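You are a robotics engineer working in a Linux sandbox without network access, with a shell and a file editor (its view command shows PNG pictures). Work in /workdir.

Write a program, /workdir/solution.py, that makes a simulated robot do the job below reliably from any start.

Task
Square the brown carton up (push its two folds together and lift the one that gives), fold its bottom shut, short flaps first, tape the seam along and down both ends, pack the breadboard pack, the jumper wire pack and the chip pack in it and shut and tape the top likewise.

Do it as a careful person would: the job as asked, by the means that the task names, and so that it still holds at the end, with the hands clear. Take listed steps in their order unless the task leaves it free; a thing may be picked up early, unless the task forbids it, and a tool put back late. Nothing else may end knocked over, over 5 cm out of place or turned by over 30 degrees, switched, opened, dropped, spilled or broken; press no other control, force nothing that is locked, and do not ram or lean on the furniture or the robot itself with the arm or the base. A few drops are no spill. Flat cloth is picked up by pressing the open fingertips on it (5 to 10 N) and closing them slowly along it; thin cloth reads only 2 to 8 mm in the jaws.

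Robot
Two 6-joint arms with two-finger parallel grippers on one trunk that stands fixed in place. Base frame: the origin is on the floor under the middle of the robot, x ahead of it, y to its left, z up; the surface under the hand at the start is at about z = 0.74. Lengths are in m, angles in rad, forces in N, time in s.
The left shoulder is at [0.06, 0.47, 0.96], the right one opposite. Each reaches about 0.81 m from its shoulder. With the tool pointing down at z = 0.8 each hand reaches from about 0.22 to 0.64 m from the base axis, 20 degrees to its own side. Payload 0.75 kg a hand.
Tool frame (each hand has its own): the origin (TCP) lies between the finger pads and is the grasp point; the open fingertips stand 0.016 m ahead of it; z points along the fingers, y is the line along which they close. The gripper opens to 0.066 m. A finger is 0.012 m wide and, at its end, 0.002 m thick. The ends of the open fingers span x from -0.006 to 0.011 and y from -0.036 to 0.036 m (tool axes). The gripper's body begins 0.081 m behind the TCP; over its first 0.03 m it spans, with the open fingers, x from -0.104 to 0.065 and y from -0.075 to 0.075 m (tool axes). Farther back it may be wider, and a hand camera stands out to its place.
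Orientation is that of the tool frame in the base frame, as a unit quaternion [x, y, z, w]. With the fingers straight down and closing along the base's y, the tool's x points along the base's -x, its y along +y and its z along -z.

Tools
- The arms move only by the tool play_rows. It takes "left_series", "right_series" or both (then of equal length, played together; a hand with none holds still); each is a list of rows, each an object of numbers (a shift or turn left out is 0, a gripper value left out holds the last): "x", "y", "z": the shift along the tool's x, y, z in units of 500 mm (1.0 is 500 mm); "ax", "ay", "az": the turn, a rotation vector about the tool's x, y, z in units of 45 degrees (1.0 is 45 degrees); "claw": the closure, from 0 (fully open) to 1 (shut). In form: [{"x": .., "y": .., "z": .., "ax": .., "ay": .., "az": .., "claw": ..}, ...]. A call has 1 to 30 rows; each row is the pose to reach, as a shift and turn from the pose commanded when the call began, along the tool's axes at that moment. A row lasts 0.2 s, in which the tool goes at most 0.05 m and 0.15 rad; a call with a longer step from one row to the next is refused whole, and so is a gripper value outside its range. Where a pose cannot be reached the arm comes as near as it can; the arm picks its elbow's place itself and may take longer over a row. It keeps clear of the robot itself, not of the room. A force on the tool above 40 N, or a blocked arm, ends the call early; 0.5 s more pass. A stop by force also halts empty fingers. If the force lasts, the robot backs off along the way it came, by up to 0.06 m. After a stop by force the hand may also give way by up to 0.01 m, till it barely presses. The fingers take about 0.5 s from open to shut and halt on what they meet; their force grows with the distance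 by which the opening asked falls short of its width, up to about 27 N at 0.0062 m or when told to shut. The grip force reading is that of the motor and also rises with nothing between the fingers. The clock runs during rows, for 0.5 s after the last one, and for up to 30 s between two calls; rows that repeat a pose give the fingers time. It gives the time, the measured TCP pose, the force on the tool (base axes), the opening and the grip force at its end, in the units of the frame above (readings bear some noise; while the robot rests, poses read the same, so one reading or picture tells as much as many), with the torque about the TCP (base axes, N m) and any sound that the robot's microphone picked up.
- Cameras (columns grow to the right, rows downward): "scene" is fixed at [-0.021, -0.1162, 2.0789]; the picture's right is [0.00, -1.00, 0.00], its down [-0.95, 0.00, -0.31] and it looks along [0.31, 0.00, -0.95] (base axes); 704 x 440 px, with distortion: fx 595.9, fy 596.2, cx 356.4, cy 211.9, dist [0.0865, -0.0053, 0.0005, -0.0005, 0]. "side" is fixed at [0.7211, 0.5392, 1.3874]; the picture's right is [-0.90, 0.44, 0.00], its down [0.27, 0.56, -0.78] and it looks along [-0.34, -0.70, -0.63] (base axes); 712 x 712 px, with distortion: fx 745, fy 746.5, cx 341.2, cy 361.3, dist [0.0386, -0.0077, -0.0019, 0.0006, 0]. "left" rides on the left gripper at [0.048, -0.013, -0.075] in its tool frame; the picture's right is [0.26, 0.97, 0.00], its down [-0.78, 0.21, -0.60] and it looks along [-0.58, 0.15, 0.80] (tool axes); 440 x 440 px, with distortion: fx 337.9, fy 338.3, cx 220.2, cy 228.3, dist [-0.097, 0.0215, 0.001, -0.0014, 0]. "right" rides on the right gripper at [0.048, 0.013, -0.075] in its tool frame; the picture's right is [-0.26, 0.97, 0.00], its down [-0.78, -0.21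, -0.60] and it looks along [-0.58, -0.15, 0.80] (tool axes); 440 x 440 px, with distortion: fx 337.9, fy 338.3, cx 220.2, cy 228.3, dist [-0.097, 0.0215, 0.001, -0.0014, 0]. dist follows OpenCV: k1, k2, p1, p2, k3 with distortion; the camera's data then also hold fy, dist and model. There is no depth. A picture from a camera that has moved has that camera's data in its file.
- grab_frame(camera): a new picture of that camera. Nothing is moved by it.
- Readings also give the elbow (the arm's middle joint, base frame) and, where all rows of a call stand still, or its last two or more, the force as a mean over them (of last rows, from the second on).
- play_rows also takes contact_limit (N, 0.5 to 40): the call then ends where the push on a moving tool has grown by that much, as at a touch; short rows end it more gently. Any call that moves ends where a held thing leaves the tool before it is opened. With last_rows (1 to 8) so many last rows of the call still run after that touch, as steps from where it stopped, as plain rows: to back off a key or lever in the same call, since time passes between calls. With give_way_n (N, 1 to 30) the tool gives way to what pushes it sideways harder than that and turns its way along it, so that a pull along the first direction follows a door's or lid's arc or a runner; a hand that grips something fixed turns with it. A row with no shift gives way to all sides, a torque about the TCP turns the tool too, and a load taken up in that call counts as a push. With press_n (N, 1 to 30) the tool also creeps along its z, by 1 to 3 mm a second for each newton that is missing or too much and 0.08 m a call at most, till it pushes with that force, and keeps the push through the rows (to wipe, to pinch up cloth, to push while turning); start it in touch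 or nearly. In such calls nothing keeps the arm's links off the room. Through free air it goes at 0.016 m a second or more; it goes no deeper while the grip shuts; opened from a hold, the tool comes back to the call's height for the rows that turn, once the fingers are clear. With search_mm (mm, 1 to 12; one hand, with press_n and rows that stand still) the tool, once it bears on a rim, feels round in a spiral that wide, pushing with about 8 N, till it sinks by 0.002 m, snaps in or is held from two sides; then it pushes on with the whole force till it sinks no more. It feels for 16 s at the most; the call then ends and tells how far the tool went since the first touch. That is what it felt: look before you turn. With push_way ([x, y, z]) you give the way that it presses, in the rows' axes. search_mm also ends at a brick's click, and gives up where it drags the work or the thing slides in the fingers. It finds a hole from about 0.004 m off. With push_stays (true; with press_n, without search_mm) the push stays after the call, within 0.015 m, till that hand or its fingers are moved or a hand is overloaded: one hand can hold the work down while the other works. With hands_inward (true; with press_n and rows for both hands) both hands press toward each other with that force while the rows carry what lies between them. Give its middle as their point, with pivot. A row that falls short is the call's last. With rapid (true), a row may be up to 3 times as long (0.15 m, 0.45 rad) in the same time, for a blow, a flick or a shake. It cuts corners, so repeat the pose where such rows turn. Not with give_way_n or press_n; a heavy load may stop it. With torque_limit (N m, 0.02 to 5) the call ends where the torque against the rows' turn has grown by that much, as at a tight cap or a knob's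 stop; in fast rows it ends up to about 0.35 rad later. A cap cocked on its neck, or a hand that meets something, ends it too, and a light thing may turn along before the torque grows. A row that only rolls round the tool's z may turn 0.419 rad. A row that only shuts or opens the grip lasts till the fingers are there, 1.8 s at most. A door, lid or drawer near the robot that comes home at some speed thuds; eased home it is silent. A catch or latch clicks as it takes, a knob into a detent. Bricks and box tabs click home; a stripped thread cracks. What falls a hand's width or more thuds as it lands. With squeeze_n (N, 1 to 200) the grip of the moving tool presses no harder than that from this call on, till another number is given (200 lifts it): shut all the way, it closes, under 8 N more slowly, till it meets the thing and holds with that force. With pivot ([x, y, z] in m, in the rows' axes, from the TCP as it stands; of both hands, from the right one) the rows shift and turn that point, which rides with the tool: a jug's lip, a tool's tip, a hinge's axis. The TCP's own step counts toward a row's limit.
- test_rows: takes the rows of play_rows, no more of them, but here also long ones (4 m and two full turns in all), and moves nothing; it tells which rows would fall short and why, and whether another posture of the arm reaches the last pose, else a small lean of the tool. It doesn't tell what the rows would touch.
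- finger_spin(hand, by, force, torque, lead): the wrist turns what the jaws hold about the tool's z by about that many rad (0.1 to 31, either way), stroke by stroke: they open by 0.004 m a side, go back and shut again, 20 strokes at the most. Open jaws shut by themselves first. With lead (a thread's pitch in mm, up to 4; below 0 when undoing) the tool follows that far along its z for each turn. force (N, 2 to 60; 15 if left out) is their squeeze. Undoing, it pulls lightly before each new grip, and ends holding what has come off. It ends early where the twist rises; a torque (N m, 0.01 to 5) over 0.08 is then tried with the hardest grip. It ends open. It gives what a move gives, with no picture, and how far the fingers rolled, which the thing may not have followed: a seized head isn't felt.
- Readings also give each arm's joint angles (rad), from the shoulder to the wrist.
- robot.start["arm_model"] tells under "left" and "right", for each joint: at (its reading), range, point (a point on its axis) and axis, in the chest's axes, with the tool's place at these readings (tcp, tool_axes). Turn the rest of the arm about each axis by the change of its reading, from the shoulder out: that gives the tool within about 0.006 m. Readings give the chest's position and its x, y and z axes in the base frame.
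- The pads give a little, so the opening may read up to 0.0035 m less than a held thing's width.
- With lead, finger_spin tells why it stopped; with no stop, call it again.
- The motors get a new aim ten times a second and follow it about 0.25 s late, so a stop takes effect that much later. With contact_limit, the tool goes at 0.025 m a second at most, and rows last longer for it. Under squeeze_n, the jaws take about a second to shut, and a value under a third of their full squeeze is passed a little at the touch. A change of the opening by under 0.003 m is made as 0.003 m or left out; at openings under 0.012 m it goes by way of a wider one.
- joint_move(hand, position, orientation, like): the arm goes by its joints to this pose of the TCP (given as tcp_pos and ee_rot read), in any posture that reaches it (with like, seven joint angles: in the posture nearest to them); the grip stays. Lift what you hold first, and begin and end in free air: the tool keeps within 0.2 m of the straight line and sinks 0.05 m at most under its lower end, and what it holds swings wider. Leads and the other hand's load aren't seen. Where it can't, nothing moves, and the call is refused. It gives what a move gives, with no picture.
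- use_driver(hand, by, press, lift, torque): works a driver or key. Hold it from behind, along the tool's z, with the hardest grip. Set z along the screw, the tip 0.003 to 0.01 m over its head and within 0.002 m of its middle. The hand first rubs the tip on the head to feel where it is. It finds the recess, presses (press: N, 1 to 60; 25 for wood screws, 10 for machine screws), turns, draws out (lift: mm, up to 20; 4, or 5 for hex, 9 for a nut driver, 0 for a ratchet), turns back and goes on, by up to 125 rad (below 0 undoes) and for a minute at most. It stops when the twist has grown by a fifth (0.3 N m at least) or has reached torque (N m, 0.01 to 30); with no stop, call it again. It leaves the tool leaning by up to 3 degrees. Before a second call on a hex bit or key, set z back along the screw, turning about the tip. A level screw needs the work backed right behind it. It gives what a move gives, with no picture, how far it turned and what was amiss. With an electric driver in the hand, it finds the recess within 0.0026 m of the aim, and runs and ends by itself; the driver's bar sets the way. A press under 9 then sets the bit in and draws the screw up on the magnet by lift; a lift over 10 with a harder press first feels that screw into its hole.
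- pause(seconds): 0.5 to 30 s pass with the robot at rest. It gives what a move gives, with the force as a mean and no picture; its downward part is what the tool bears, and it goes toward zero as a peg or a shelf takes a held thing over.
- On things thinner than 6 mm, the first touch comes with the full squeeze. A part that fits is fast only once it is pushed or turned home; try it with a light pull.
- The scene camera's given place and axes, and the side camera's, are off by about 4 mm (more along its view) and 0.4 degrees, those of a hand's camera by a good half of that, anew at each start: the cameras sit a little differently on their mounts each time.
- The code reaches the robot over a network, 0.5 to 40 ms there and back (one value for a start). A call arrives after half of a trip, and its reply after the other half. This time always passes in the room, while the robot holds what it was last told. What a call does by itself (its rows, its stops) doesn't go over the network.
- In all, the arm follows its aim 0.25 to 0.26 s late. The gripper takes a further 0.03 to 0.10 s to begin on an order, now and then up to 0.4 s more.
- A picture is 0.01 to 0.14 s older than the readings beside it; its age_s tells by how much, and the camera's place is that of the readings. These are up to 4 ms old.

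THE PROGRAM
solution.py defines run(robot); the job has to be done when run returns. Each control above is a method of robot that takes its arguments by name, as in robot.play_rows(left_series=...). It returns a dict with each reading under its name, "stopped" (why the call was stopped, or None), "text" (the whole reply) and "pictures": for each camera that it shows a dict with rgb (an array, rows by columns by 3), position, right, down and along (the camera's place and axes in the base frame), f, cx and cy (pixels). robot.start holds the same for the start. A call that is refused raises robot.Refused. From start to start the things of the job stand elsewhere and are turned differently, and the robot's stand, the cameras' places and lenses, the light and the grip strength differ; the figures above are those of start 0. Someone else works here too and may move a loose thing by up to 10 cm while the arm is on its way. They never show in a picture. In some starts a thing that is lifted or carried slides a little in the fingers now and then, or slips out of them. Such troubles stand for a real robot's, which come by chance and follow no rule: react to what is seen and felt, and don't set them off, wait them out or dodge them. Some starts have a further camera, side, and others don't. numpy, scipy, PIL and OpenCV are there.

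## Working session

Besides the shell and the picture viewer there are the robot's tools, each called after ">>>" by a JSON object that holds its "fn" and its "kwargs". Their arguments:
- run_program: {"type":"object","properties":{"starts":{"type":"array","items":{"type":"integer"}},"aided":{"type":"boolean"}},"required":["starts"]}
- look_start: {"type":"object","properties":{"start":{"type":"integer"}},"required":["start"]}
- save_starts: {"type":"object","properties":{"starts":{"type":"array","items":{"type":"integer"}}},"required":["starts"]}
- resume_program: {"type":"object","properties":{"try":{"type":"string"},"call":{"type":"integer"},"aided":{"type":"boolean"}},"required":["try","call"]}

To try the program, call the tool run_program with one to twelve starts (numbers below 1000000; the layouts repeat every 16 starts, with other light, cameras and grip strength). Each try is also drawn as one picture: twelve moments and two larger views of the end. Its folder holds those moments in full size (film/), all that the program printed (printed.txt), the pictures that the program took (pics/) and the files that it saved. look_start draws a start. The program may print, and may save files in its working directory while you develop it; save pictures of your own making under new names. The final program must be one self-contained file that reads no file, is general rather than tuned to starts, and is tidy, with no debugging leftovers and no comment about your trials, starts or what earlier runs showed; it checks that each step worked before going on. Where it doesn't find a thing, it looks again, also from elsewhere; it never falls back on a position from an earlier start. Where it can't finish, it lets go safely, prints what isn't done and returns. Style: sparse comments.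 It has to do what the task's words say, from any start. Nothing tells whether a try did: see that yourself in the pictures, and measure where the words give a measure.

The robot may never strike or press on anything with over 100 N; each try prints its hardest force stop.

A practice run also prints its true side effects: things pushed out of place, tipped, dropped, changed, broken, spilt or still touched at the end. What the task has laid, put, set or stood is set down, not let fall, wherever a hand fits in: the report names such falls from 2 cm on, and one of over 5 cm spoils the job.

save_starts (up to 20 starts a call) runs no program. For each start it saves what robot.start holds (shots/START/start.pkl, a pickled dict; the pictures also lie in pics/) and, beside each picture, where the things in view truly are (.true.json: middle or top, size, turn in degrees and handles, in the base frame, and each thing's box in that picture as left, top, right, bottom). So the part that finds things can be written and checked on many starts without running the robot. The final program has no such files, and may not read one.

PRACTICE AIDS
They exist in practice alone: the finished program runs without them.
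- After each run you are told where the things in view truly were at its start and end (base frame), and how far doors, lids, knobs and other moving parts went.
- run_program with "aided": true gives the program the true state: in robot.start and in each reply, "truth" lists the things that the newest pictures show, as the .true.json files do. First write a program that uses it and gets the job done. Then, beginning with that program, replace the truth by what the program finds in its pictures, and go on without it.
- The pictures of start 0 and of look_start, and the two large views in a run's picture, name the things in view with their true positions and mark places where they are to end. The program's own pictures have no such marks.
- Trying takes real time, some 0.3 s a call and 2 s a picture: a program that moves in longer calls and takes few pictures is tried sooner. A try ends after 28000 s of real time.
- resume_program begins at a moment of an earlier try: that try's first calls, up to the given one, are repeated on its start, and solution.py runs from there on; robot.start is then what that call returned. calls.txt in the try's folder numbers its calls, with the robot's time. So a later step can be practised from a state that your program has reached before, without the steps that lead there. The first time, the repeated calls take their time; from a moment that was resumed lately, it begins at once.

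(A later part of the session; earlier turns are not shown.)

```bash
cd /workdir && cat p/a_geo.py p/b_arms.py
```

```text
import copy
import math
from contextlib import suppress
from functools import partial
from itertools import product

import cv2
import numpy as np
from scipy import ndimage
from scipy.spatial import KDTree
from scipy.spatial.transform import Rotation as Rot

HANDS = ("left", "right")
SIDE = {"left": 1.0, "right": -1.0}
TABLE, BENCH, PLATFORM = 0.74, 0.8, 0.83
DOWN = np.diag([-1.0, 1.0, -1.0])


def V(*a):
    return np.array(a, float)


X, Y, UP = V(1, 0, 0), V(0, 1, 0), V(0, 0, 1)


def unit(v):
    return np.asarray(v, float) / np.linalg.norm(v)


def rv(v):
    return Rot.from_rotvec(v).as_matrix()


def rlog(R):
    return Rot.from_matrix(R).as_rotvec()


def turn(axis, a):
    c, s = math.cos(a), math.sin(a)
    if axis == 0:
        return np.array([[1, 0, 0], [0, c, -s], [0, s, c]])
    if axis == 1:
        return np.array([[c, 0, s], [0, 1, 0], [-s, 0, c]])
    return np.array([[c, -s, 0], [s, c, 0], [0, 0, 1]])


def Rx(deg):
    return turn(0, math.radians(deg))


def Ry(deg):
    return turn(1, math.radians(deg))


def Rz(deg):
    return turn(2, math.radians(deg))


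def cos(deg):
    return math.cos(math.radians(deg))


def sin(deg):
    return math.sin(math.radians(deg))


def tan(deg):
    return math.tan(math.radians(deg))


def frame(z, y):
    z = unit(z)
    y = unit(y - z * np.dot(y, z))
    return np.column_stack([np.cross(y, z), y, z])


def leaning(h, tilt):
    """The hand points down and leans out to its own side."""
    return Rx(-SIDE[h] * tilt) @ DOWN


# Arm kinematics

SHOULDER = {"left": V(0.06, 0.47, 0.96), "right": V(0.06, -0.47, 0.96)}
UPPER, BENT, FORE, HAND, REACH = math.hypot(0.3, 0.06), math.atan2(0.06, 0.3), 0.3, 0.2, 0.599
LIMITS = np.array([[-3.05, 3.05], [-1.81, 1.22], [0.04, 3.1], [-3.05, 3.05], [-1.83, 2.19], [-3.05, 3.05]])
TOOL0 = np.array([[0, 0, 1.0], [0, 1, 0], [-1, 0, 0]])


def joints_of(reply, h):
    q, s = reply[h + "_joint angles"], -SIDE[h]
    return V(s * q[0], q[1], q[3], s * q[4], q[5], s * q[6])


def chain(h, q):
    """The joints' axes, points on them, and the tool's pose."""
    R1 = turn(2, q[0])
    elbow = SHOULDER[h] + R1 @ turn(1, q[1]) @ V(0.06, 0, 0.3)
    R3 = R1 @ turn(1, q[1] + q[2] - math.pi / 2)
    wrist = elbow + R3[:, 0] * FORE
    R4 = R3 @ turn(0, q[3])
    R = R4 @ turn(1, q[4]) @ turn(0, q[5]) @ TOOL0
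    axes = np.array([UP, R1[:, 1], R1[:, 1], R3[:, 0], R4[:, 1], R[:, 2]])
    points = np.array([SHOULDER[h], SHOULDER[h], elbow, wrist, wrist, wrist])
    return axes, points, wrist + R[:, 2] * HAND, R


def fk(h, q):
    return chain(h, q)[2:]


def postures(h, p, R):
    w = p - R[:, 2] * HAND - SHOULDER[h]
    r, d = math.hypot(w[0], w[1]), np.linalg.norm(w)
    if not 0.1 < d < UPPER + FORE - 1e-4:
        return []
    q1 = math.atan2(w[1], w[0])
    q2 = math.atan2(r, w[2]) - math.acos((UPPER ** 2 + d * d - FORE ** 2) / (2 * UPPER * d)) - BENT
    q3 = math.acos((d * d - UPPER ** 2 - FORE ** 2) / (2 * UPPER * FORE)) + BENT
    M = (turn(2, q1) @ turn(1, q2 + q3 - math.pi / 2)).T @ R @ TOOL0.T
    return [V(q1, q2, q3, math.atan2(s * M[1, 0], -s * M[2, 0]), s * math.acos(np.clip(M[0, 0], -1, 1)),
              math.atan2(s * M[0, 1], s * M[0, 2])) for s in (1, -1)]


def ik(h, p, R, near):
    return min(postures(h, p, R), key=lambda q: np.abs(q - near).sum(), default=None)


def posture(h, p, R, bend=1):
    """The joint angles for a pose, with the wrist bent to the given side."""
    return next((q for q in postures(h, p, R) if q[4] * bend > 0), None)


def margin(q):
    return -9.0 if q is None else float(min((q - LIMITS[:, 0]).min(), (LIMITS[:, 1] - q).min()))


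# Moving the arms

SAG = V(0, -0.0135, -0.0095, 0, 0, 0)
RUB = 0.85 * V(0.0027, 0.0115, 0.0095, 0.0035, 0.0035, 0.003)
STIFF = V(70, 225, 225, 70, 130, 9)


class Trouble(Exception):
    pass


def capped(v, most):
    return v * min(1.0, most / max(np.linalg.norm(v), 1e-9))


class Arm:
    """What one arm is to do: its point `tip` (tool axes) belongs at `at`, turned as `R`, and pushes with `press`.
    `lead` and `twist` are small corrections learnt from the readings."""

    def __init__(self, side, reply):
        self.side = side
        self.offsets, self.base, self.tip = np.zeros(6), np.zeros(3), np.zeros(3)
        self.read(reply)
        self.restart(self.q)

    def restart(self, q):
        self.goal, self.drift = q, np.zeros(6)
        self.cmd, self.aim = fk(self.side, q - self.offsets), self.fk(q)
        self.at, self.R = self.aim[0] + self.aim[1] @ self.tip, self.aim[1]
        self.lead, self.twist, self.press, self.pressed = np.zeros((4, 3))
        self.yields = False

    def read(self, reply):
        h = self.side
        told = joints_of(reply, h)
        self.q = told + self.offsets
        self.tcp, self.axes = self.fk(self.q)
        self.tcp = self.tcp + reply[h + "_tcp_pos"] - fk(h, told)[0]
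        self.push = -V(*reply[h + "_contact_force"])
        self.width = reply[h + "_width"]

    def fk(self, q):
        p, R = fk(self.side, q)
        return p + self.base, R

    def posture(self, p, R, bend=1):
        return posture(self.side, p - self.base, R, bend)

    def margin(self, q):
        return -9.0 if q is None else min(margin(q), margin(q - self.offsets))

    @property
    def pos(self):
        return self.tcp + self.axes @ self.tip

    def use(self, tip):
        self.at = self.at + self.R @ (tip - self.tip)
        self.lead = self.lead + (rv(self.twist) - np.eye(3)) @ self.R @ (tip - self.tip)
        self.tip = tip

    def pose(self):
        """The TCP's pose; where the arm is too short, the hand leans toward the shoulder."""
        at, R = self.at + self.lead, rv(self.twist) @ self.R
        for _ in range(50):
            hand = R @ (self.tip + UP * HAND)
            back = SHOULDER[self.side] + self.base - at + hand
            if np.linalg.norm(back) < REACH:
                break
            R = rv(unit(np.cross(back, hand)) * 0.005) @ R
        return at - R @ self.tip, R

    def order(self, p, R, press):
        """The command that brings the soft joints to this pose against sag, friction and the push."""
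        q = ik(self.side, p - self.base, R, self.goal)
        if self.margin(q) < 0.03 or np.abs(q - self.goal).max() > 0.9:
            raise Trouble(f"the {self.side} arm cannot reach {np.round(p, 3)}")
        self.drift = np.clip(self.drift + (q - self.goal) / 0.002, -1, 1)
        self.goal, self.aim, self.pressed = q, (p, R), press
        axes, points = chain(self.side, q)[:2]
        bend = np.cross(axes, p - self.base + R @ self.tip - points) @ press / STIFF
        return fk(self.side, q - self.offsets + SAG + RUB * self.drift + bend)

    def trim(self, by_force=True, gain=0.7, most=0.007):
        """Correct by the last reading: by the place, and along the push by the force."""
        miss, along = self.at - self.pos, np.zeros(3)
        if self.yields:
            way = unit(self.press)
            lack = ((self.pressed - self.push) @ way) * (0.0017 - 0.0011 * way[2] ** 2) * by_force
            along = way * np.clip(self.lead @ way + gain * np.clip(lack, -0.012, 0.012), -0.03, 0.03)
            self.lead, miss = self.lead - way * (self.lead @ way), miss - way * (miss @ way)
        self.lead = along + capped(self.lead + gain * miss, most)
        self.twist = capped(self.twist + gain * rlog(self.R @ self.axes.T), 0.04)

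    def rebase(self):
        """Take the place reached as the aim, with the command unchanged."""
        self.lead, self.at = self.lead + self.at - self.pos, self.pos

    def relax(self):
        self.at = self.pos
        self.lead, self.twist, self.press = np.zeros((3, 3))


class Arms:
    def __init__(self, robot):
        self.robot = robot
        self.arm = {h: Arm(h, robot.start) for h in HANDS}
        self.left, self.right = self.arm["left"], self.arm["right"]
        self.heard = ""

    def take(self, reply):
        self.reply = reply
        self.heard += reply.get("heard") or ""
        for a in self.arm.values():
            a.read(reply)

    def play(self, paths, **options):
        """paths: hand -> one (position, axes, claw) for each row."""
        n = max(map(len, paths.values()))
        trial = {h: copy.copy(self.arm[h]) for h in paths}
        orders = {h: [] for h in paths}
        for k in range(n):
            legs, parts = {}, 1
            for h, a in trial.items():
                p, R, claw = paths[h][min(k, len(paths[h]) - 1)]
                (p0, R0), a.cmd = a.cmd, a.order(p, R, a.pressed + (a.press - a.pressed) / min(n - k, max(3 - k, 1)))
                legs[h] = (p0, R0, a.cmd[0] - p0, rlog(R0.T @ a.cmd[1]), claw)
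                parts = max(parts, math.ceil(np.linalg.norm(legs[h][2]) / 0.048), math.ceil(np.linalg.norm(legs[h][3]) / 0.145))
            for h, (p0, R0, shift, spin, claw) in legs.items():
                orders[h] += [(p0 + shift * s, R0 @ rv(spin * s), claw) for s in np.arange(1, parts + 1) / parts]
        n = max(map(len, orders.values()))
        for i in range(0, n, 30):
            series = {}
            for h, path in orders.items():
                a = self.arm[h]
                p0, R0 = a.cmd
                rows = series[h + "_series"] = []
                for p, R, claw in path[i:i + 30]:
                    step = np.r_[R0.T @ (p - p0) / 0.5, rlog(R0.T @ R) / (math.pi / 4)]
                    rows.append(dict(zip(("x", "y", "z", "ax", "ay", "az"), map(float, step))))
                    if claw is not None:
                        rows[-1]["claw"] = float(claw)
                a.cmd, a.goal, a.aim, a.drift, a.pressed = (p, R), trial[h].goal, trial[h].aim, trial[h].drift, trial[h].pressed
            self.take(self.robot.play_rows(**series, **options))
            if self.reply["stopped"]:
                for h in paths:
                    self.arm[h].restart(self.arm[h].q)
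                raise Trouble(f"a move was stopped: {self.reply['stopped']}")
        for h in paths:
            a = self.arm[h]
            if np.abs(a.q - a.goal).max() > 1:
                a.restart(a.q)
                raise Trouble(f"the {h} arm did not follow")

    def go(self, ways, step=0.035, hold=0, **options):
        """ways: hand -> waypoint or list of them, each (place, axes, claw); None keeps. Hands go in step."""
        ways = {h: w if isinstance(w, list) else [w] for h, w in ways.items()}
        paths = {h: [] for h in ways}
        last = {h: self.arm[h].aim for h in ways}
        for k in range(max(map(len, ways.values()))):
            legs, n = {}, 1
            for h, way in ways.items():
                a = self.arm[h]
                at, R, claw = (*way[min(k, len(way) - 1)], None, None, None)[:3]
                a.at, a.R = a.at if at is None else at, a.R if R is None else R
                (p0, R0), (p1, R1) = last[h], a.pose()
                legs[h] = (p0 + R0 @ a.tip, p1 + R1 @ a.tip, R0, rlog(R0.T @ R1), claw)
                far = max(np.linalg.norm(p1 - p0), np.linalg.norm(legs[h][1] - legs[h][0]))
                n = max(n, math.ceil(far / step), math.ceil(np.linalg.norm(legs[h][3]) / min(0.11, 6 * step)))
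                last[h] = (p1, R1)
            for h, (t0, t1, R0, spin, claw) in legs.items():
                for s in np.arange(1, n + 1) / n:
                    R = R0 @ rv(spin * s)
                    paths[h].append((t0 + (t1 - t0) * s - R @ self.arm[h].tip, R, claw))
        self.play({h: path + path[-1:] * hold for h, path in paths.items()}, **options)

    def steer(self, ways, push={}, brace={}, step=0.02, by_force=True, **options):
        """Like go, after a correction by the last reading. push: hand -> force that it is to keep up,
        brace: hand -> force that it is to bear in its place."""
        for h in ways:
            a = self.arm[h]
            a.press, a.yields = push.get(h, brace.get(h, np.zeros(3))), h in push
            a.trim(by_force)
        self.go(ways, step, **options)

    def settle(self, hands=HANDS, within=0.0015, push={}, tries=4):
        for _ in range(tries):
            off = []
            for h in hands:
                a = self.arm[h]
                miss = a.at - a.pos
                if h in push:
                    way = unit(push[h])
                    miss += way * ((np.linalg.norm(push[h]) - a.push @ way) * 0.0008 - miss @ way)
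                off.append(np.linalg.norm(miss))
            if max(off) < within:
                return
            self.steer({h: () for h in hands}, push)

    def feel(self, hands, way=-UP, force=5.0, far=0.04, step=0.003):
        """Creep on till each hand bears on something; gives the places, None for no touch."""
        rest = {h: self.arm[h].push @ way for h in hands}
        found = {}
        for _ in range(math.ceil(far / step)):
            self.go({h: (self.arm[h].at + way * step,) for h in hands if h not in found})
            found.update({h: self.arm[h].pos for h in hands if h not in found and self.arm[h].push @ way > rest[h] + force})
            if len(found) == len(hands):
                break
        return {h: found.get(h) for h in hands}

    def swing(self, goals, hold=0, bend=1):
        """Go by the joints through free air. goals: hand -> (place, axes, claw)."""
        spans, n = {}, 1
        for h, goal in goals.items():
            a = self.arm[h]
            a.relax()
            a.at, a.R, claw = (*goal, None)[:3]
            q1 = a.posture(*a.pose(), bend)
            if a.margin(q1) < 0.03:
                raise Trouble(f"the {h} arm cannot reach {np.round(a.at, 3)}")
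            q0 = a.goal
            spans[h] = (q0, q1, claw)
            poses = [fk(h, q0 + (q1 - q0) * s) for s in np.linspace(0, 1, 21)]
            for (p0, R0), (p1, R1) in zip(poses, poses[1:]):
                n = max(n, math.ceil(20 * np.linalg.norm(p1 - p0) / 0.04), math.ceil(20 * np.linalg.norm(rlog(R0.T @ R1)) / 0.12))
        paths = {h: [] for h in goals}
        for h, (q0, q1, claw) in spans.items():
            lowest = min(fk(h, q0)[0][2], fk(h, q1)[0][2])
            for k in range(1, n + hold + 1):
                q = q0 + (q1 - q0) * min(k / n, 1)
                p, R = fk(h, q)
                raised = ik(h, V(*p[:2], max(p[2], lowest)), R, q)
                paths[h].append((*self.arm[h].fk(q if raised is None else np.r_[raised[:3], q[3:]]), claw))
        self.play(paths)

    def travel(self, h, q):
        """A joint move, which also sets the commanded pose anew."""
        a, s = self.arm[h], -SIDE[h]
        told = q - a.offsets
        p, R = fk(h, told)
        like = V(s * told[0], told[1], 0, told[2], s * told[3], told[4], s * told[5])
        self.take(self.robot.joint_move(hand=h, position=p.tolist(), orientation=Rot.from_matrix(R).as_quat().tolist(),
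                                        like=like.tolist()))
        a.restart(q)
```

```bash
cd /workdir && cat p/c_eye.py p/d_look.py
```

```text
# Seeing: things are told by their tint (log red/green, log blue/green) and placed by their outline against the table

TINT = {"table": V(-0.24, -0.28), "bench": V(-0.04, 0.07), "card": V(0.27, -0.45), "roll": V(0.45, -0.9),
        "red": V(0.8, -0.25), "blue": V(-0.4, 0.35), "green": V(-0.7, -0.6)}
RANGE = {"table": ((-0.42, -0.45), (-0.1, -0.12)), "bench": ((-0.15, -0.04), (0.04, 0.19)),
         "card": ((0.17, -0.7), (0.42, -0.33)), "roll": ((0.33, -2), (0.75, -0.74)),
         "red": ((0.7, -0.6), (3, 0.2)), "blue": ((-2, 0.24), (-0.2, 2)), "green": ((-3, -2), (-0.55, -0.42))}
CUBE = np.array([[a, b, c] for a in (-0.5, 0.5) for b in (-0.5, 0.5) for c in (-0.5, 0.5)])
CELL, BLEED = 0.002, 0.3
GRID = np.dstack(np.meshgrid(np.arange(0.12, 0.78, CELL), np.arange(-0.7, 0.7, CELL), indexing="ij"))


def grown(mask, n):
    return cv2.dilate(mask.astype(np.uint8), cv2.getStructuringElement(cv2.MORPH_ELLIPSE, (2 * n + 1, 2 * n + 1))) > 0


class View:
    def __init__(self, picture, cast=0.0):
        self.p = V(*picture["position"])
        self.R = Rot.from_matrix(np.column_stack([picture[k] for k in ("right", "down", "along")])).as_matrix()
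        self.f = picture["f"]
        self.K = np.array([[self.f, 0, picture["cx"]], [0, picture.get("fy", self.f), picture["cy"]], [0, 0, 1]])
        self.dist = V(*picture.get("dist", [0] * 5))
        self.rgb = cv2.GaussianBlur(np.asarray(picture["rgb"], np.float32), (0, 0), 0.7) + 4
        self.tint = np.log(self.rgb[..., ::2] / self.rgb[..., 1:2]) - cast
        table = self.mask("table")
        more = np.median(self.tint[table], 0) - TINT["table"] if table.mean() > 0.08 else 0.0
        self.tint, self.cast = self.tint - more, cast + more

    def moved(self, R, shift):
        """The same picture, with the camera turned about its middle and shifted."""
        view = copy.copy(self)
        view.R, view.p = R @ self.R, self.p + shift
        return view

    def mask(self, kind):
        low, high = RANGE[kind]
        mask = ndimage.binary_opening(((self.tint > low) & (self.tint < high)).all(-1), np.ones((2, 2)))
        if kind == "bench" and mask.any():
            # White labels have the bench's tint.
            return mask & ~grown(self.rgb[..., 1] > 1.7 * np.median(self.rgb[mask][:, 1]), 2)
        return mask

    def ideal(self, pixels):
        """Pixels as directions (x, y, 1) in the camera's axes."""
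        if not len(pixels):
            return np.zeros((0, 2))
        return cv2.undistortPoints(np.asarray(pixels, float).reshape(-1, 1, 2), self.K, self.dist).reshape(-1, 2)

    def flat(self, points):
        local = (points - self.p) @ self.R
        return local[..., :2] / np.maximum(local[..., 2:], 0.02)

    def pixels(self, points):
        xy = self.flat(points)
        r2 = np.minimum((xy ** 2).sum(-1, keepdims=True), 1.5)
        return xy * (1 + self.dist[0] * r2 + self.dist[1] * r2 ** 2) * np.diag(self.K)[:2] + self.K[:2, 2]

    def at_height(self, xy, z):
        rays = np.c_[xy, np.ones(len(xy))] @ self.R.T
        return self.p + rays * ((z - self.p[2]) / np.minimum(rays[:, 2:], -0.01))

    def plan(self, kind, z):
        """The mask of this kind on the grid, as if all lay at the height z."""
        pixels = self.pixels(np.dstack([GRID, np.full(GRID.shape[:2], z)])).astype(np.float32)
        return cv2.remap(self.mask(kind).astype(np.uint8), pixels, None, cv2.INTER_NEAREST) > 0

    def outline(self, kind, ground="table"):
        way = TINT[kind] - TINT[ground]
        level = (self.tint - TINT[ground]) @ way / (way @ way) - 0.5
        both = grown(self.mask(kind), 2) & grown(self.mask(ground), 2)
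        found = []
        for dx, dy in ((1, 0), (0, 1)):
            ahead = np.roll(level, (-dy, -dx), (0, 1))
            y, x = np.nonzero((both & (level * ahead < 0))[:-1, :-1])
            part = level[y, x] / (level[y, x] - ahead[y, x])
            found.append(np.c_[x + dx * part, y + dy * part])
        return self.ideal(np.vstack(found))

    def gaps(self, outline, parts):
        """How far, in pixels, each point of an outline lies outside a model made of convex parts."""
        gaps = np.full(len(outline), 9.0)
        for corners in self.flat(parts):
            hull = corners[cv2.convexHull(corners.astype(np.float32), returnPoints=False)[:, 0]]
            sides = np.roll(hull, -1, 0) - hull
            normals = sides[:, ::-1] * (1, -1) / (np.hypot(*sides.T)[:, None] + 1e-12)
            gaps = np.minimum(gaps, (normals @ outline.T - (normals * hull).sum(1)[:, None]).max(0))
        return gaps * self.f - BLEED

    def traced(self, corners, outline):
        """The share of a convex part's edge along which the outline runs."""
        hull = cv2.convexHull(self.flat(corners).astype(np.float32))[:, 0]
        sides = np.roll(hull, -1, 0) - hull
        edge = np.vstack([p + side * np.linspace(0, 1, 1 + min(int(np.hypot(*side) * self.f / 2), 300), False)[:, None]
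                          for p, side in zip(hull, sides)])
        shown = (np.abs(edge * self.f) < self.K[:2, 2]).all(1).mean()
        near = max(2 / self.f, 0.002 / np.linalg.norm(corners.mean(0) - self.p))
        return (KDTree(outline).query(edge)[0] < near).mean() / max(shown, 0.7) if len(outline) else 0.0

    def fills(self, corners, kind):
        """Whether this kind covers much of a convex part, and ends with it."""
        inside = np.zeros(self.tint.shape[:2], np.uint8)
        cv2.fillConvexPoly(inside, cv2.convexHull(np.round(self.pixels(corners)).astype(np.int32)), 1)
        mask, n = self.mask(kind), max(2, round(inside.sum() ** 0.5 / 12))
        rim = grown(inside, 3 * n) & ~grown(inside, n)
        return inside.any() and mask[inside > 0].mean() > 0.15 and mask[rim].mean() < 0.05


def blobs(mask, join=0):
    """The grid points of each patch in a mask, the largest first."""
    labels, n = ndimage.label(grown(mask, join))
    return sorted((GRID[(labels == k + 1) & mask] for k in range(n)), key=len, reverse=True)


def rectangle(points):
    """The middle, the sides and the long side's turn of the smallest rectangle round the points."""
    middle, sides, angle = cv2.minAreaRect(points.astype(np.float32))
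    return V(*middle), V(max(sides), min(sides)), angle + 90 * (sides[0] < sides[1])


def wrapped(angle, period=180):
    return (angle + period / 2) % period - period / 2


def sightings(views, model, gate, ground="table"):
    """For each view and kind, the outline within `gate` metres of the model's."""
    found = []
    for k, view in enumerate(views):
        for kind, parts in model.items():
            outline = view.outline(kind, ground)
            near = np.abs(view.gaps(outline, parts)) < gate * view.f / np.linalg.norm(parts.mean((0, 1)) - view.p)
            found.append((k, kind, outline[near][::1 + near.sum() // 300]))
    return found


def misfit(views, seen, model):
    return np.concatenate([views[k].gaps(outline, model[kind]) for k, kind, outline in seen])


def fitted(views, model, start, doubt, gate=0.02, ground="table"):
    """The values that make the model's outline fit the views, and how many points agree."""
    seen = sightings(views, model(*start), gate, ground)
    values = solve(lambda x: misfit(views, seen, model(*x)), V(*start), V(*doubt))
    return values, int((np.abs(misfit(views, seen, model(*values))) < 1.5).sum())


def block(middle, axes, size):
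    return middle + CUBE * size @ axes.T


def solve(errors, start, doubt, scales=(12, 6, 3, 2, 1, 1, 1)):
    """A robust fit. errors(x) gives pixels; doubt is how far each value may be from its start."""
    x, ones = np.zeros(len(start)), np.eye(len(start))
    for scale in scales:
        e = errors(start + x * doubt)
        slopes = np.array([errors(start + (x + 0.002 * one) * doubt) - e for one in ones]) / 0.002
        step = np.zeros(len(x))
        for _ in range(4):
            weighed = slopes * 0.2 / (scale ** 2 + (e + step @ slopes) ** 2)
            step = -np.linalg.solve(weighed @ slopes.T + ones, weighed @ e + x)
        x += step
    return start + x * doubt


# The things

LONG, SHORT, HIGH, FLAP, BOARD = 0.2, 0.14, 0.101, 0.07, 0.0037
SLOT = 0.004


def carton(middle, axes, shear=90, bottom=(0, 0, 0, 0), top=(0, 0, 0, 0)):
    """Its twelve panels. axes: from bottom to top, along the long walls, from the front wall to the back one.
    Flap angles go front, right, back, left."""
    slant = SHORT * V(0, -cos(shear), sin(shear)) / 2
    corners = [Y * LONG / 2 - slant, -Y * LONG / 2 - slant, -Y * LONG / 2 + slant, Y * LONG / 2 + slant]
    parts = []
    for k in range(4):
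        side = corners[(k + 1) % 4] - corners[k]
        width, along = np.linalg.norm(side), unit(side)
        out = V(0, -along[2], along[1])
        centre = corners[k] + side / 2 + out * BOARD / 2
        parts.append(block(centre, np.array([X, along, out]).T, (HIGH, width, BOARD)))
        for end, angle in ((-X, bottom[k]), (X, top[k])):
            way, face = end * cos(angle) - out * sin(angle), out * cos(angle) + end * sin(angle)
            hinge = centre + end * (HIGH / 2 + 0.001 - BOARD * (k % 2))
            parts.append(block(hinge + way * FLAP / 2, np.array([way, along, face]).T, (FLAP, width - 2 * SLOT, BOARD)))
    return middle + np.array(parts) @ axes.T


def lying(x, y, yaw, shear=2.2):
    """The carton on its front wall, whose middle is at x, y."""
    W = Rz(yaw)
    return {"card": carton(V(x, y, TABLE + BOARD) + W @ V(0, -cos(shear), sin(shear)) * SHORT / 2, W, shear)}


PACKS = {"breadboard pack": ("blue", V(0.092, 0.057, 0.02)), "jumper wire pack": ("red", V(0.086, 0.044, 0.026)),
         "chip pack": ("green", V(0.064, 0.042, 0.024))}


class Pack:
    """A pack as it lies: its middle, its turn, and its length, width and height."""

    def __init__(self, name, middle, yaw, size):
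        self.name, self.middle, self.yaw, self.size = name, middle, yaw, size
        self.ground = middle[2] - size[2] / 2

    def depth(self, points):
        """How far the points are inside it."""
        return (self.size / 2 - np.abs((points - self.middle) @ Rz(self.yaw))).min(-1)


class Gun:
    """The lying tape gun: the middle c of its roll and the way its nose points. side is -1 if it lies the wrong way up."""

    def __init__(self, x, y, yaw, side=1):
        self.c, self.yaw, self.side, self.W = V(x, y, TABLE), yaw, side, Rz(yaw)

    def model(self):
        roll = [V(0.054 * cos(a), 0.054 * sin(a), z) for a in range(0, 360, 10) for z in (0.005, 0.054)]
        handle = block(V(-0.1243, -0.0258 * self.side, 0.0295), np.eye(3), (0.128, 0.021, 0.028))
        return {kind: self.c + np.array([part]) @ self.W.T for kind, part in (("roll", roll), ("red", handle))}

    def refitted(self, views, doubt=0.01):
        pose, agree = fitted(views, lambda *pose: Gun(*pose, self.side).model(), (*self.c[:2], self.yaw), (doubt, doubt, 500 * doubt))
        return Gun(*pose, self.side), agree

    def grip(self, back=0.0843, pitch=-38, lean=0, spin=0):
        """The TCP's pose on the handle."""
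        return self.c + self.W @ V(-back, -0.027 * self.side, 0.026), self.W @ Rx(lean) @ Ry(pitch) @ DOWN @ Rz(spin)

    def apart(self, other):
        return np.linalg.norm(other.c - self.c), wrapped(other.yaw - self.yaw, 360)

    def toward(self, other, part):
        """On the way to the other pose, the shift comes before the turn."""
        yaw = self.yaw + self.apart(other)[1] * part ** 2
        start, end = (gun.c - gun.W[:, 0] * 0.037 for gun in (self, other))
        x, y, _ = start + (end - start) * part * (2 - part) + Rz(yaw)[:, 0] * 0.037
        return Gun(x, y, yaw, self.side)


# Looking for things, and learning the errors of the arms and cameras

REST = {"left": V(0.24, 0.27, 1.06), "right": V(0.24, -0.45, 1.06)}
EYE = V(0.048, 0, -0.075)
SIGHT = unit(V(-0.42, 0, 0.91))
SURVEY = {"left": (V(0.3, 0.1, TABLE), V(0.5, 0.1, TABLE), V(0.4, -0.1, TABLE), V(0.36, 0.42, BENCH)),
          "right": (V(0.4, -0.48, TABLE), V(0.3, -0.3, TABLE), V(0.45, -0.2, TABLE))}
ON_TABLE, ON_BENCH = np.abs(GRID[..., 1] + 0.04) < 0.28, (GRID[..., 1] > 0.22) & (GRID[..., 0] < 0.53)
ARM_DOUBT = np.r_[0.02, 0.007, 0.01, 0.06, 0.06, 0.06, [0.003] * 3, [0.004] * 3, [0.002] * 3]


def tour(postures, start, n):
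    """n postures that differ much from each other, in a short order."""
    apart = lambda a, b: np.linalg.norm((a - b) * (2, 2, 2, 1, 1, 0.7))
    chosen, way = postures[:1], [start]
    while len(chosen) < min(n, len(postures)):
        chosen.append(max(postures, key=lambda q: min(apart(q, other) for other in chosen)))
    while chosen:
        way.append(chosen.pop(int(np.argmin([apart(q, way[-1]) for q in chosen]))))
    return way[1:]


class Seeing(Arms):
    def __init__(self, robot):
        super().__init__(robot)
        self.errors = {"left": np.zeros(15), "right": np.zeros(15), "scene": np.zeros(6)}
        self.cast = {}

    def rest(self, hands=HANDS):
        for h in hands:
            self.arm[h].use(np.zeros(3))
        self.swing({h: (REST[h], DOWN, 0) for h in hands})

    def raw(self, camera):
        view = View(self.robot.grab_frame(camera=camera)["pictures"][camera], self.cast.get(camera, 0.0))
        self.cast[camera] = view.cast
        return camera, view, joints_of(self.reply, camera) if camera in HANDS else None

    @staticmethod
    def base_shift(h, errors):
        """The readings are nearly right with the arm straight ahead."""
        ahead = posture(h, V(0.4, SHOULDER[h][1], 0.85), DOWN)
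        return errors[6:9] + fk(h, ahead)[0] - fk(h, ahead + errors[:6])[0]

    def corrected(self, camera, view, q, errors):
        """errors of a hand: joint offsets, base shift, camera turn, camera shift; else turn and shift."""
        if q is None:
            return view.moved(rv(errors[:3]), errors[3:])
        (p0, R0), (p1, R1) = fk(camera, q), fk(camera, q + errors[:6])
        place = p1 + self.base_shift(camera, errors) + R1 @ (R0.T @ (view.p - p0) + errors[12:])
        return view.moved(R1 @ rv(errors[9:12]) @ R0.T, place - view.p)

    def look(self, camera="scene"):
        return self.corrected(*self.raw(camera), self.errors[camera])

    def vantages(self, h, target, distances=(0.3,)):
        """Postures, in free air, from which the hand's camera sees the target; the upright ones first."""
        a, found = self.arm[h], []
        for tilt, pitch, spin, far in product((10, 25, 40, 55), (0, -20, 20), (0, 40, -40, 80, -80, 120, -120), distances):
            R = Rx(-SIDE[h] * tilt) @ Ry(pitch) @ Rz(-SIDE[h] * spin) @ DOWN
            p = target - R @ (EYE + SIGHT * far)
            q, wrist = a.posture(p, R), p - R[:, 2] * HAND
            if (a.margin(q) > 0.25 and q[4] > 0.35 and abs(q[3]) < 1.7 and 0.2 < p[0] < 0.52 and p[2] > 0.87
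                    and min(p[1], wrist[1]) > -0.52 and (R @ SIGHT)[2] < -0.6):
                found.append(q)
        return found

    def peer(self, h, q):
        self.arm[h].use(np.zeros(3))
        self.swing({h: (*self.arm[h].fk(q), 0)}, hold=2)

    def around(self, middle, u, hands=HANDS):
        """Views of the carton from its ends and from above."""
        goals = {}
        for h in hands:
            a, target = self.arm[h], middle + SIDE[h] * u * 0.03
            poses = [a.fk(q) for q in self.vantages(h, target, (0.33,))]
            goals[h] = (*max(poses, key=lambda pose: -pose[1] @ SIGHT @ (SIDE[h] * u + UP), default=(REST[h], DOWN)), 0)
            a.use(np.zeros(3))
        self.swing(goals, hold=2)
        views = [self.look(h) for h in hands]
        self.rest(hands)
        return views + [self.look()]

    def unmoved(self, carton):
        """A last look before the hands touch the carton."""
        view = self.look()
        gaps = np.abs(misfit([view], sightings([view], carton.model(), 0.11), carton.model()))
        if (gaps > 4).sum() > 30 + 0.25 * len(gaps):
            raise Trouble("the carton has been moved")

    def search(self, what, spot, hands=HANDS):
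        """spot(view) finds the thing or gives None. Looks from above first, then with the hands."""
        found = spot(self.look())
        for h in hands:
            if found is not None:
                break
            for target in SURVEY[h]:
                for q in self.vantages(h, target)[:found is None]:
                    self.peer(h, q)
                    found = spot(self.look(h))
                    found = spot(self.look()) if found is None else found
            self.rest([h])
        if found is None:
            raise Trouble(f"the {what} is not to be seen")
        return found

    @staticmethod
    def spot_card(view):
        """The carton's rough place and turn, whichever way it stands."""
        for points in blobs(view.plan("card", 0.83) | view.plan("roll", 0.83), 3)[:1]:
            if len(points) > 3000:
                middle, _, angle = rectangle(points)
                return middle, wrapped(angle - 15, 90) + 15

    @staticmethod
    def spot_flat(view):
        for points in blobs(view.plan("card", TABLE + 0.01), 2)[:1]:
            middle, sides, angle = rectangle(points)
            if np.abs(sides - (0.34, 0.24)).max() < 0.05:
                yaw = wrapped(angle - 90)
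                return fitted([view], lying, (*middle + Rz(yaw)[:2, 1] * SHORT / 2, yaw), (0.02, 0.02, 5))[0]

    @staticmethod
    def spot_gun(view):
        best, found, red = 0.7, None, GRID[view.plan("red", TABLE + 0.04)]
        for points, side in product(blobs(view.plan("roll", TABLE + 0.05) & (GRID[..., 0] < 0.66), 2)[:3], (1, -1)):
            if len(points) > 700:
                (x, y), _ = cv2.minEnclosingCircle(points[np.linalg.norm(points - np.median(points, 0), axis=1) < 0.07].astype(np.float32))
                covered = lambda yaw: (np.abs((red - (x, y)) @ Rz(yaw)[:2, :2] + (0.125, 0.026 * side)) < (0.06, 0.015)).all(1).sum()
                gun = Gun(x, y, max(range(-180, 180, 5), key=covered), side).refitted([view], 0.02)[0]
                shares = [view.traced(parts[0], view.outline(kind)) for kind, parts in gun.model().items()]
                if min(shares) > 0.2 and sum(shares) > best:
                    best, found = sum(shares), gun
        return found

    @staticmethod
    def spot_pack(name, view):
        kind, size = PACKS[name]
        best, found = 0.4, None
        for (ground, z, area), (join, gate) in product((("table", TABLE, ON_TABLE), ("bench", BENCH, ON_BENCH)), ((7, 0.03), (1, 0.012))):
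            outline = view.outline(kind, ground)
            for points in blobs(view.plan(kind, z + size[2]) & area, join)[:4]:
                middle, sides, yaw = rectangle(points)
                for lie, start in product((size, size[[0, 2, 1]], size[[1, 2, 0]]), (yaw, yaw + 90)):
                    if len(points) < 60 or sides[0] > size[0] + 0.05 or best > (0.8 if lie is size else 0.6):
                        break
                    model = lambda x, y, turn: {kind: block(V(x, y, z + lie[2] / 2), Rz(turn), lie)[None]}
                    pose = fitted([view], model, (*middle, start), (0.015, 0.015, 20), gate, ground)[0]
                    (x, y, turn), _ = fitted([view], model, pose, (0.005, 0.005, 5), 0.005, ground)
                    corners = model(x, y, turn)[kind][0]
                    score = view.traced(corners, outline) * (1 if lie is size else 0.8)
                    if score > best and view.fills(corners, kind):
                        best, found = score, Pack(name, V(x, y, z + lie[2] / 2), turn, lie)
        return found

    def calibrate(self):
        """Both hands look at the flat carton from many sides; what makes all views agree is the errors."""
        for _ in range(3):
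            flat = self.search("flat carton", self.spot_flat)
            middle = V(*flat[:2], TABLE) - Rz(flat[2])[:, 1] * SHORT / 2
            shots = []
            for h in HANDS:
                for q in tour(self.vantages(h, middle + SIDE[h] * Y * 0.05, (0.23, 0.31)), self.arm[h].q, 9):
                    self.peer(h, q)
                    shots.append(self.raw(h))
                self.rest([h])
            shots.append(self.raw("scene"))
            again = self.spot_flat(self.corrected(*shots[-1], self.errors["scene"]))
            if again is None or np.abs((again - flat) / (0.004, 0.004, 1)).max() > 1:
                continue
            parts = lambda x: {"left": x[3:18], "right": x[18:33], "scene": x[33:]}
            views = lambda x: [self.corrected(*shot, parts(x)[shot[0]]) for shot in shots]
            x, doubt = np.r_[flat, np.zeros(36)], np.r_[0.02, 0.02, 3, ARM_DOUBT, ARM_DOUBT, [0.007] * 3, [0.005] * 3]
            seen = sightings(views(x), lying(*flat), 0.06)
            x = solve(lambda x: misfit(views(x), seen, lying(*x[:3])), x, doubt, (40, 30, 20, 12, 6, 3, 2, 1, 1, 1))
            good = (np.abs(misfit(views(x), seen, lying(*x[:3]))) < 1.5).mean()
            if good > 0.7:
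                self.errors = parts(x)
                for h, a in self.arm.items():
                    a.offsets, a.base = self.errors[h][:6], self.base_shift(h, self.errors[h])
                    a.read(self.reply)
                    self.travel(h, a.posture(REST[h], DOWN))
                return
        raise Trouble("the cameras do not agree on where the carton is")
```

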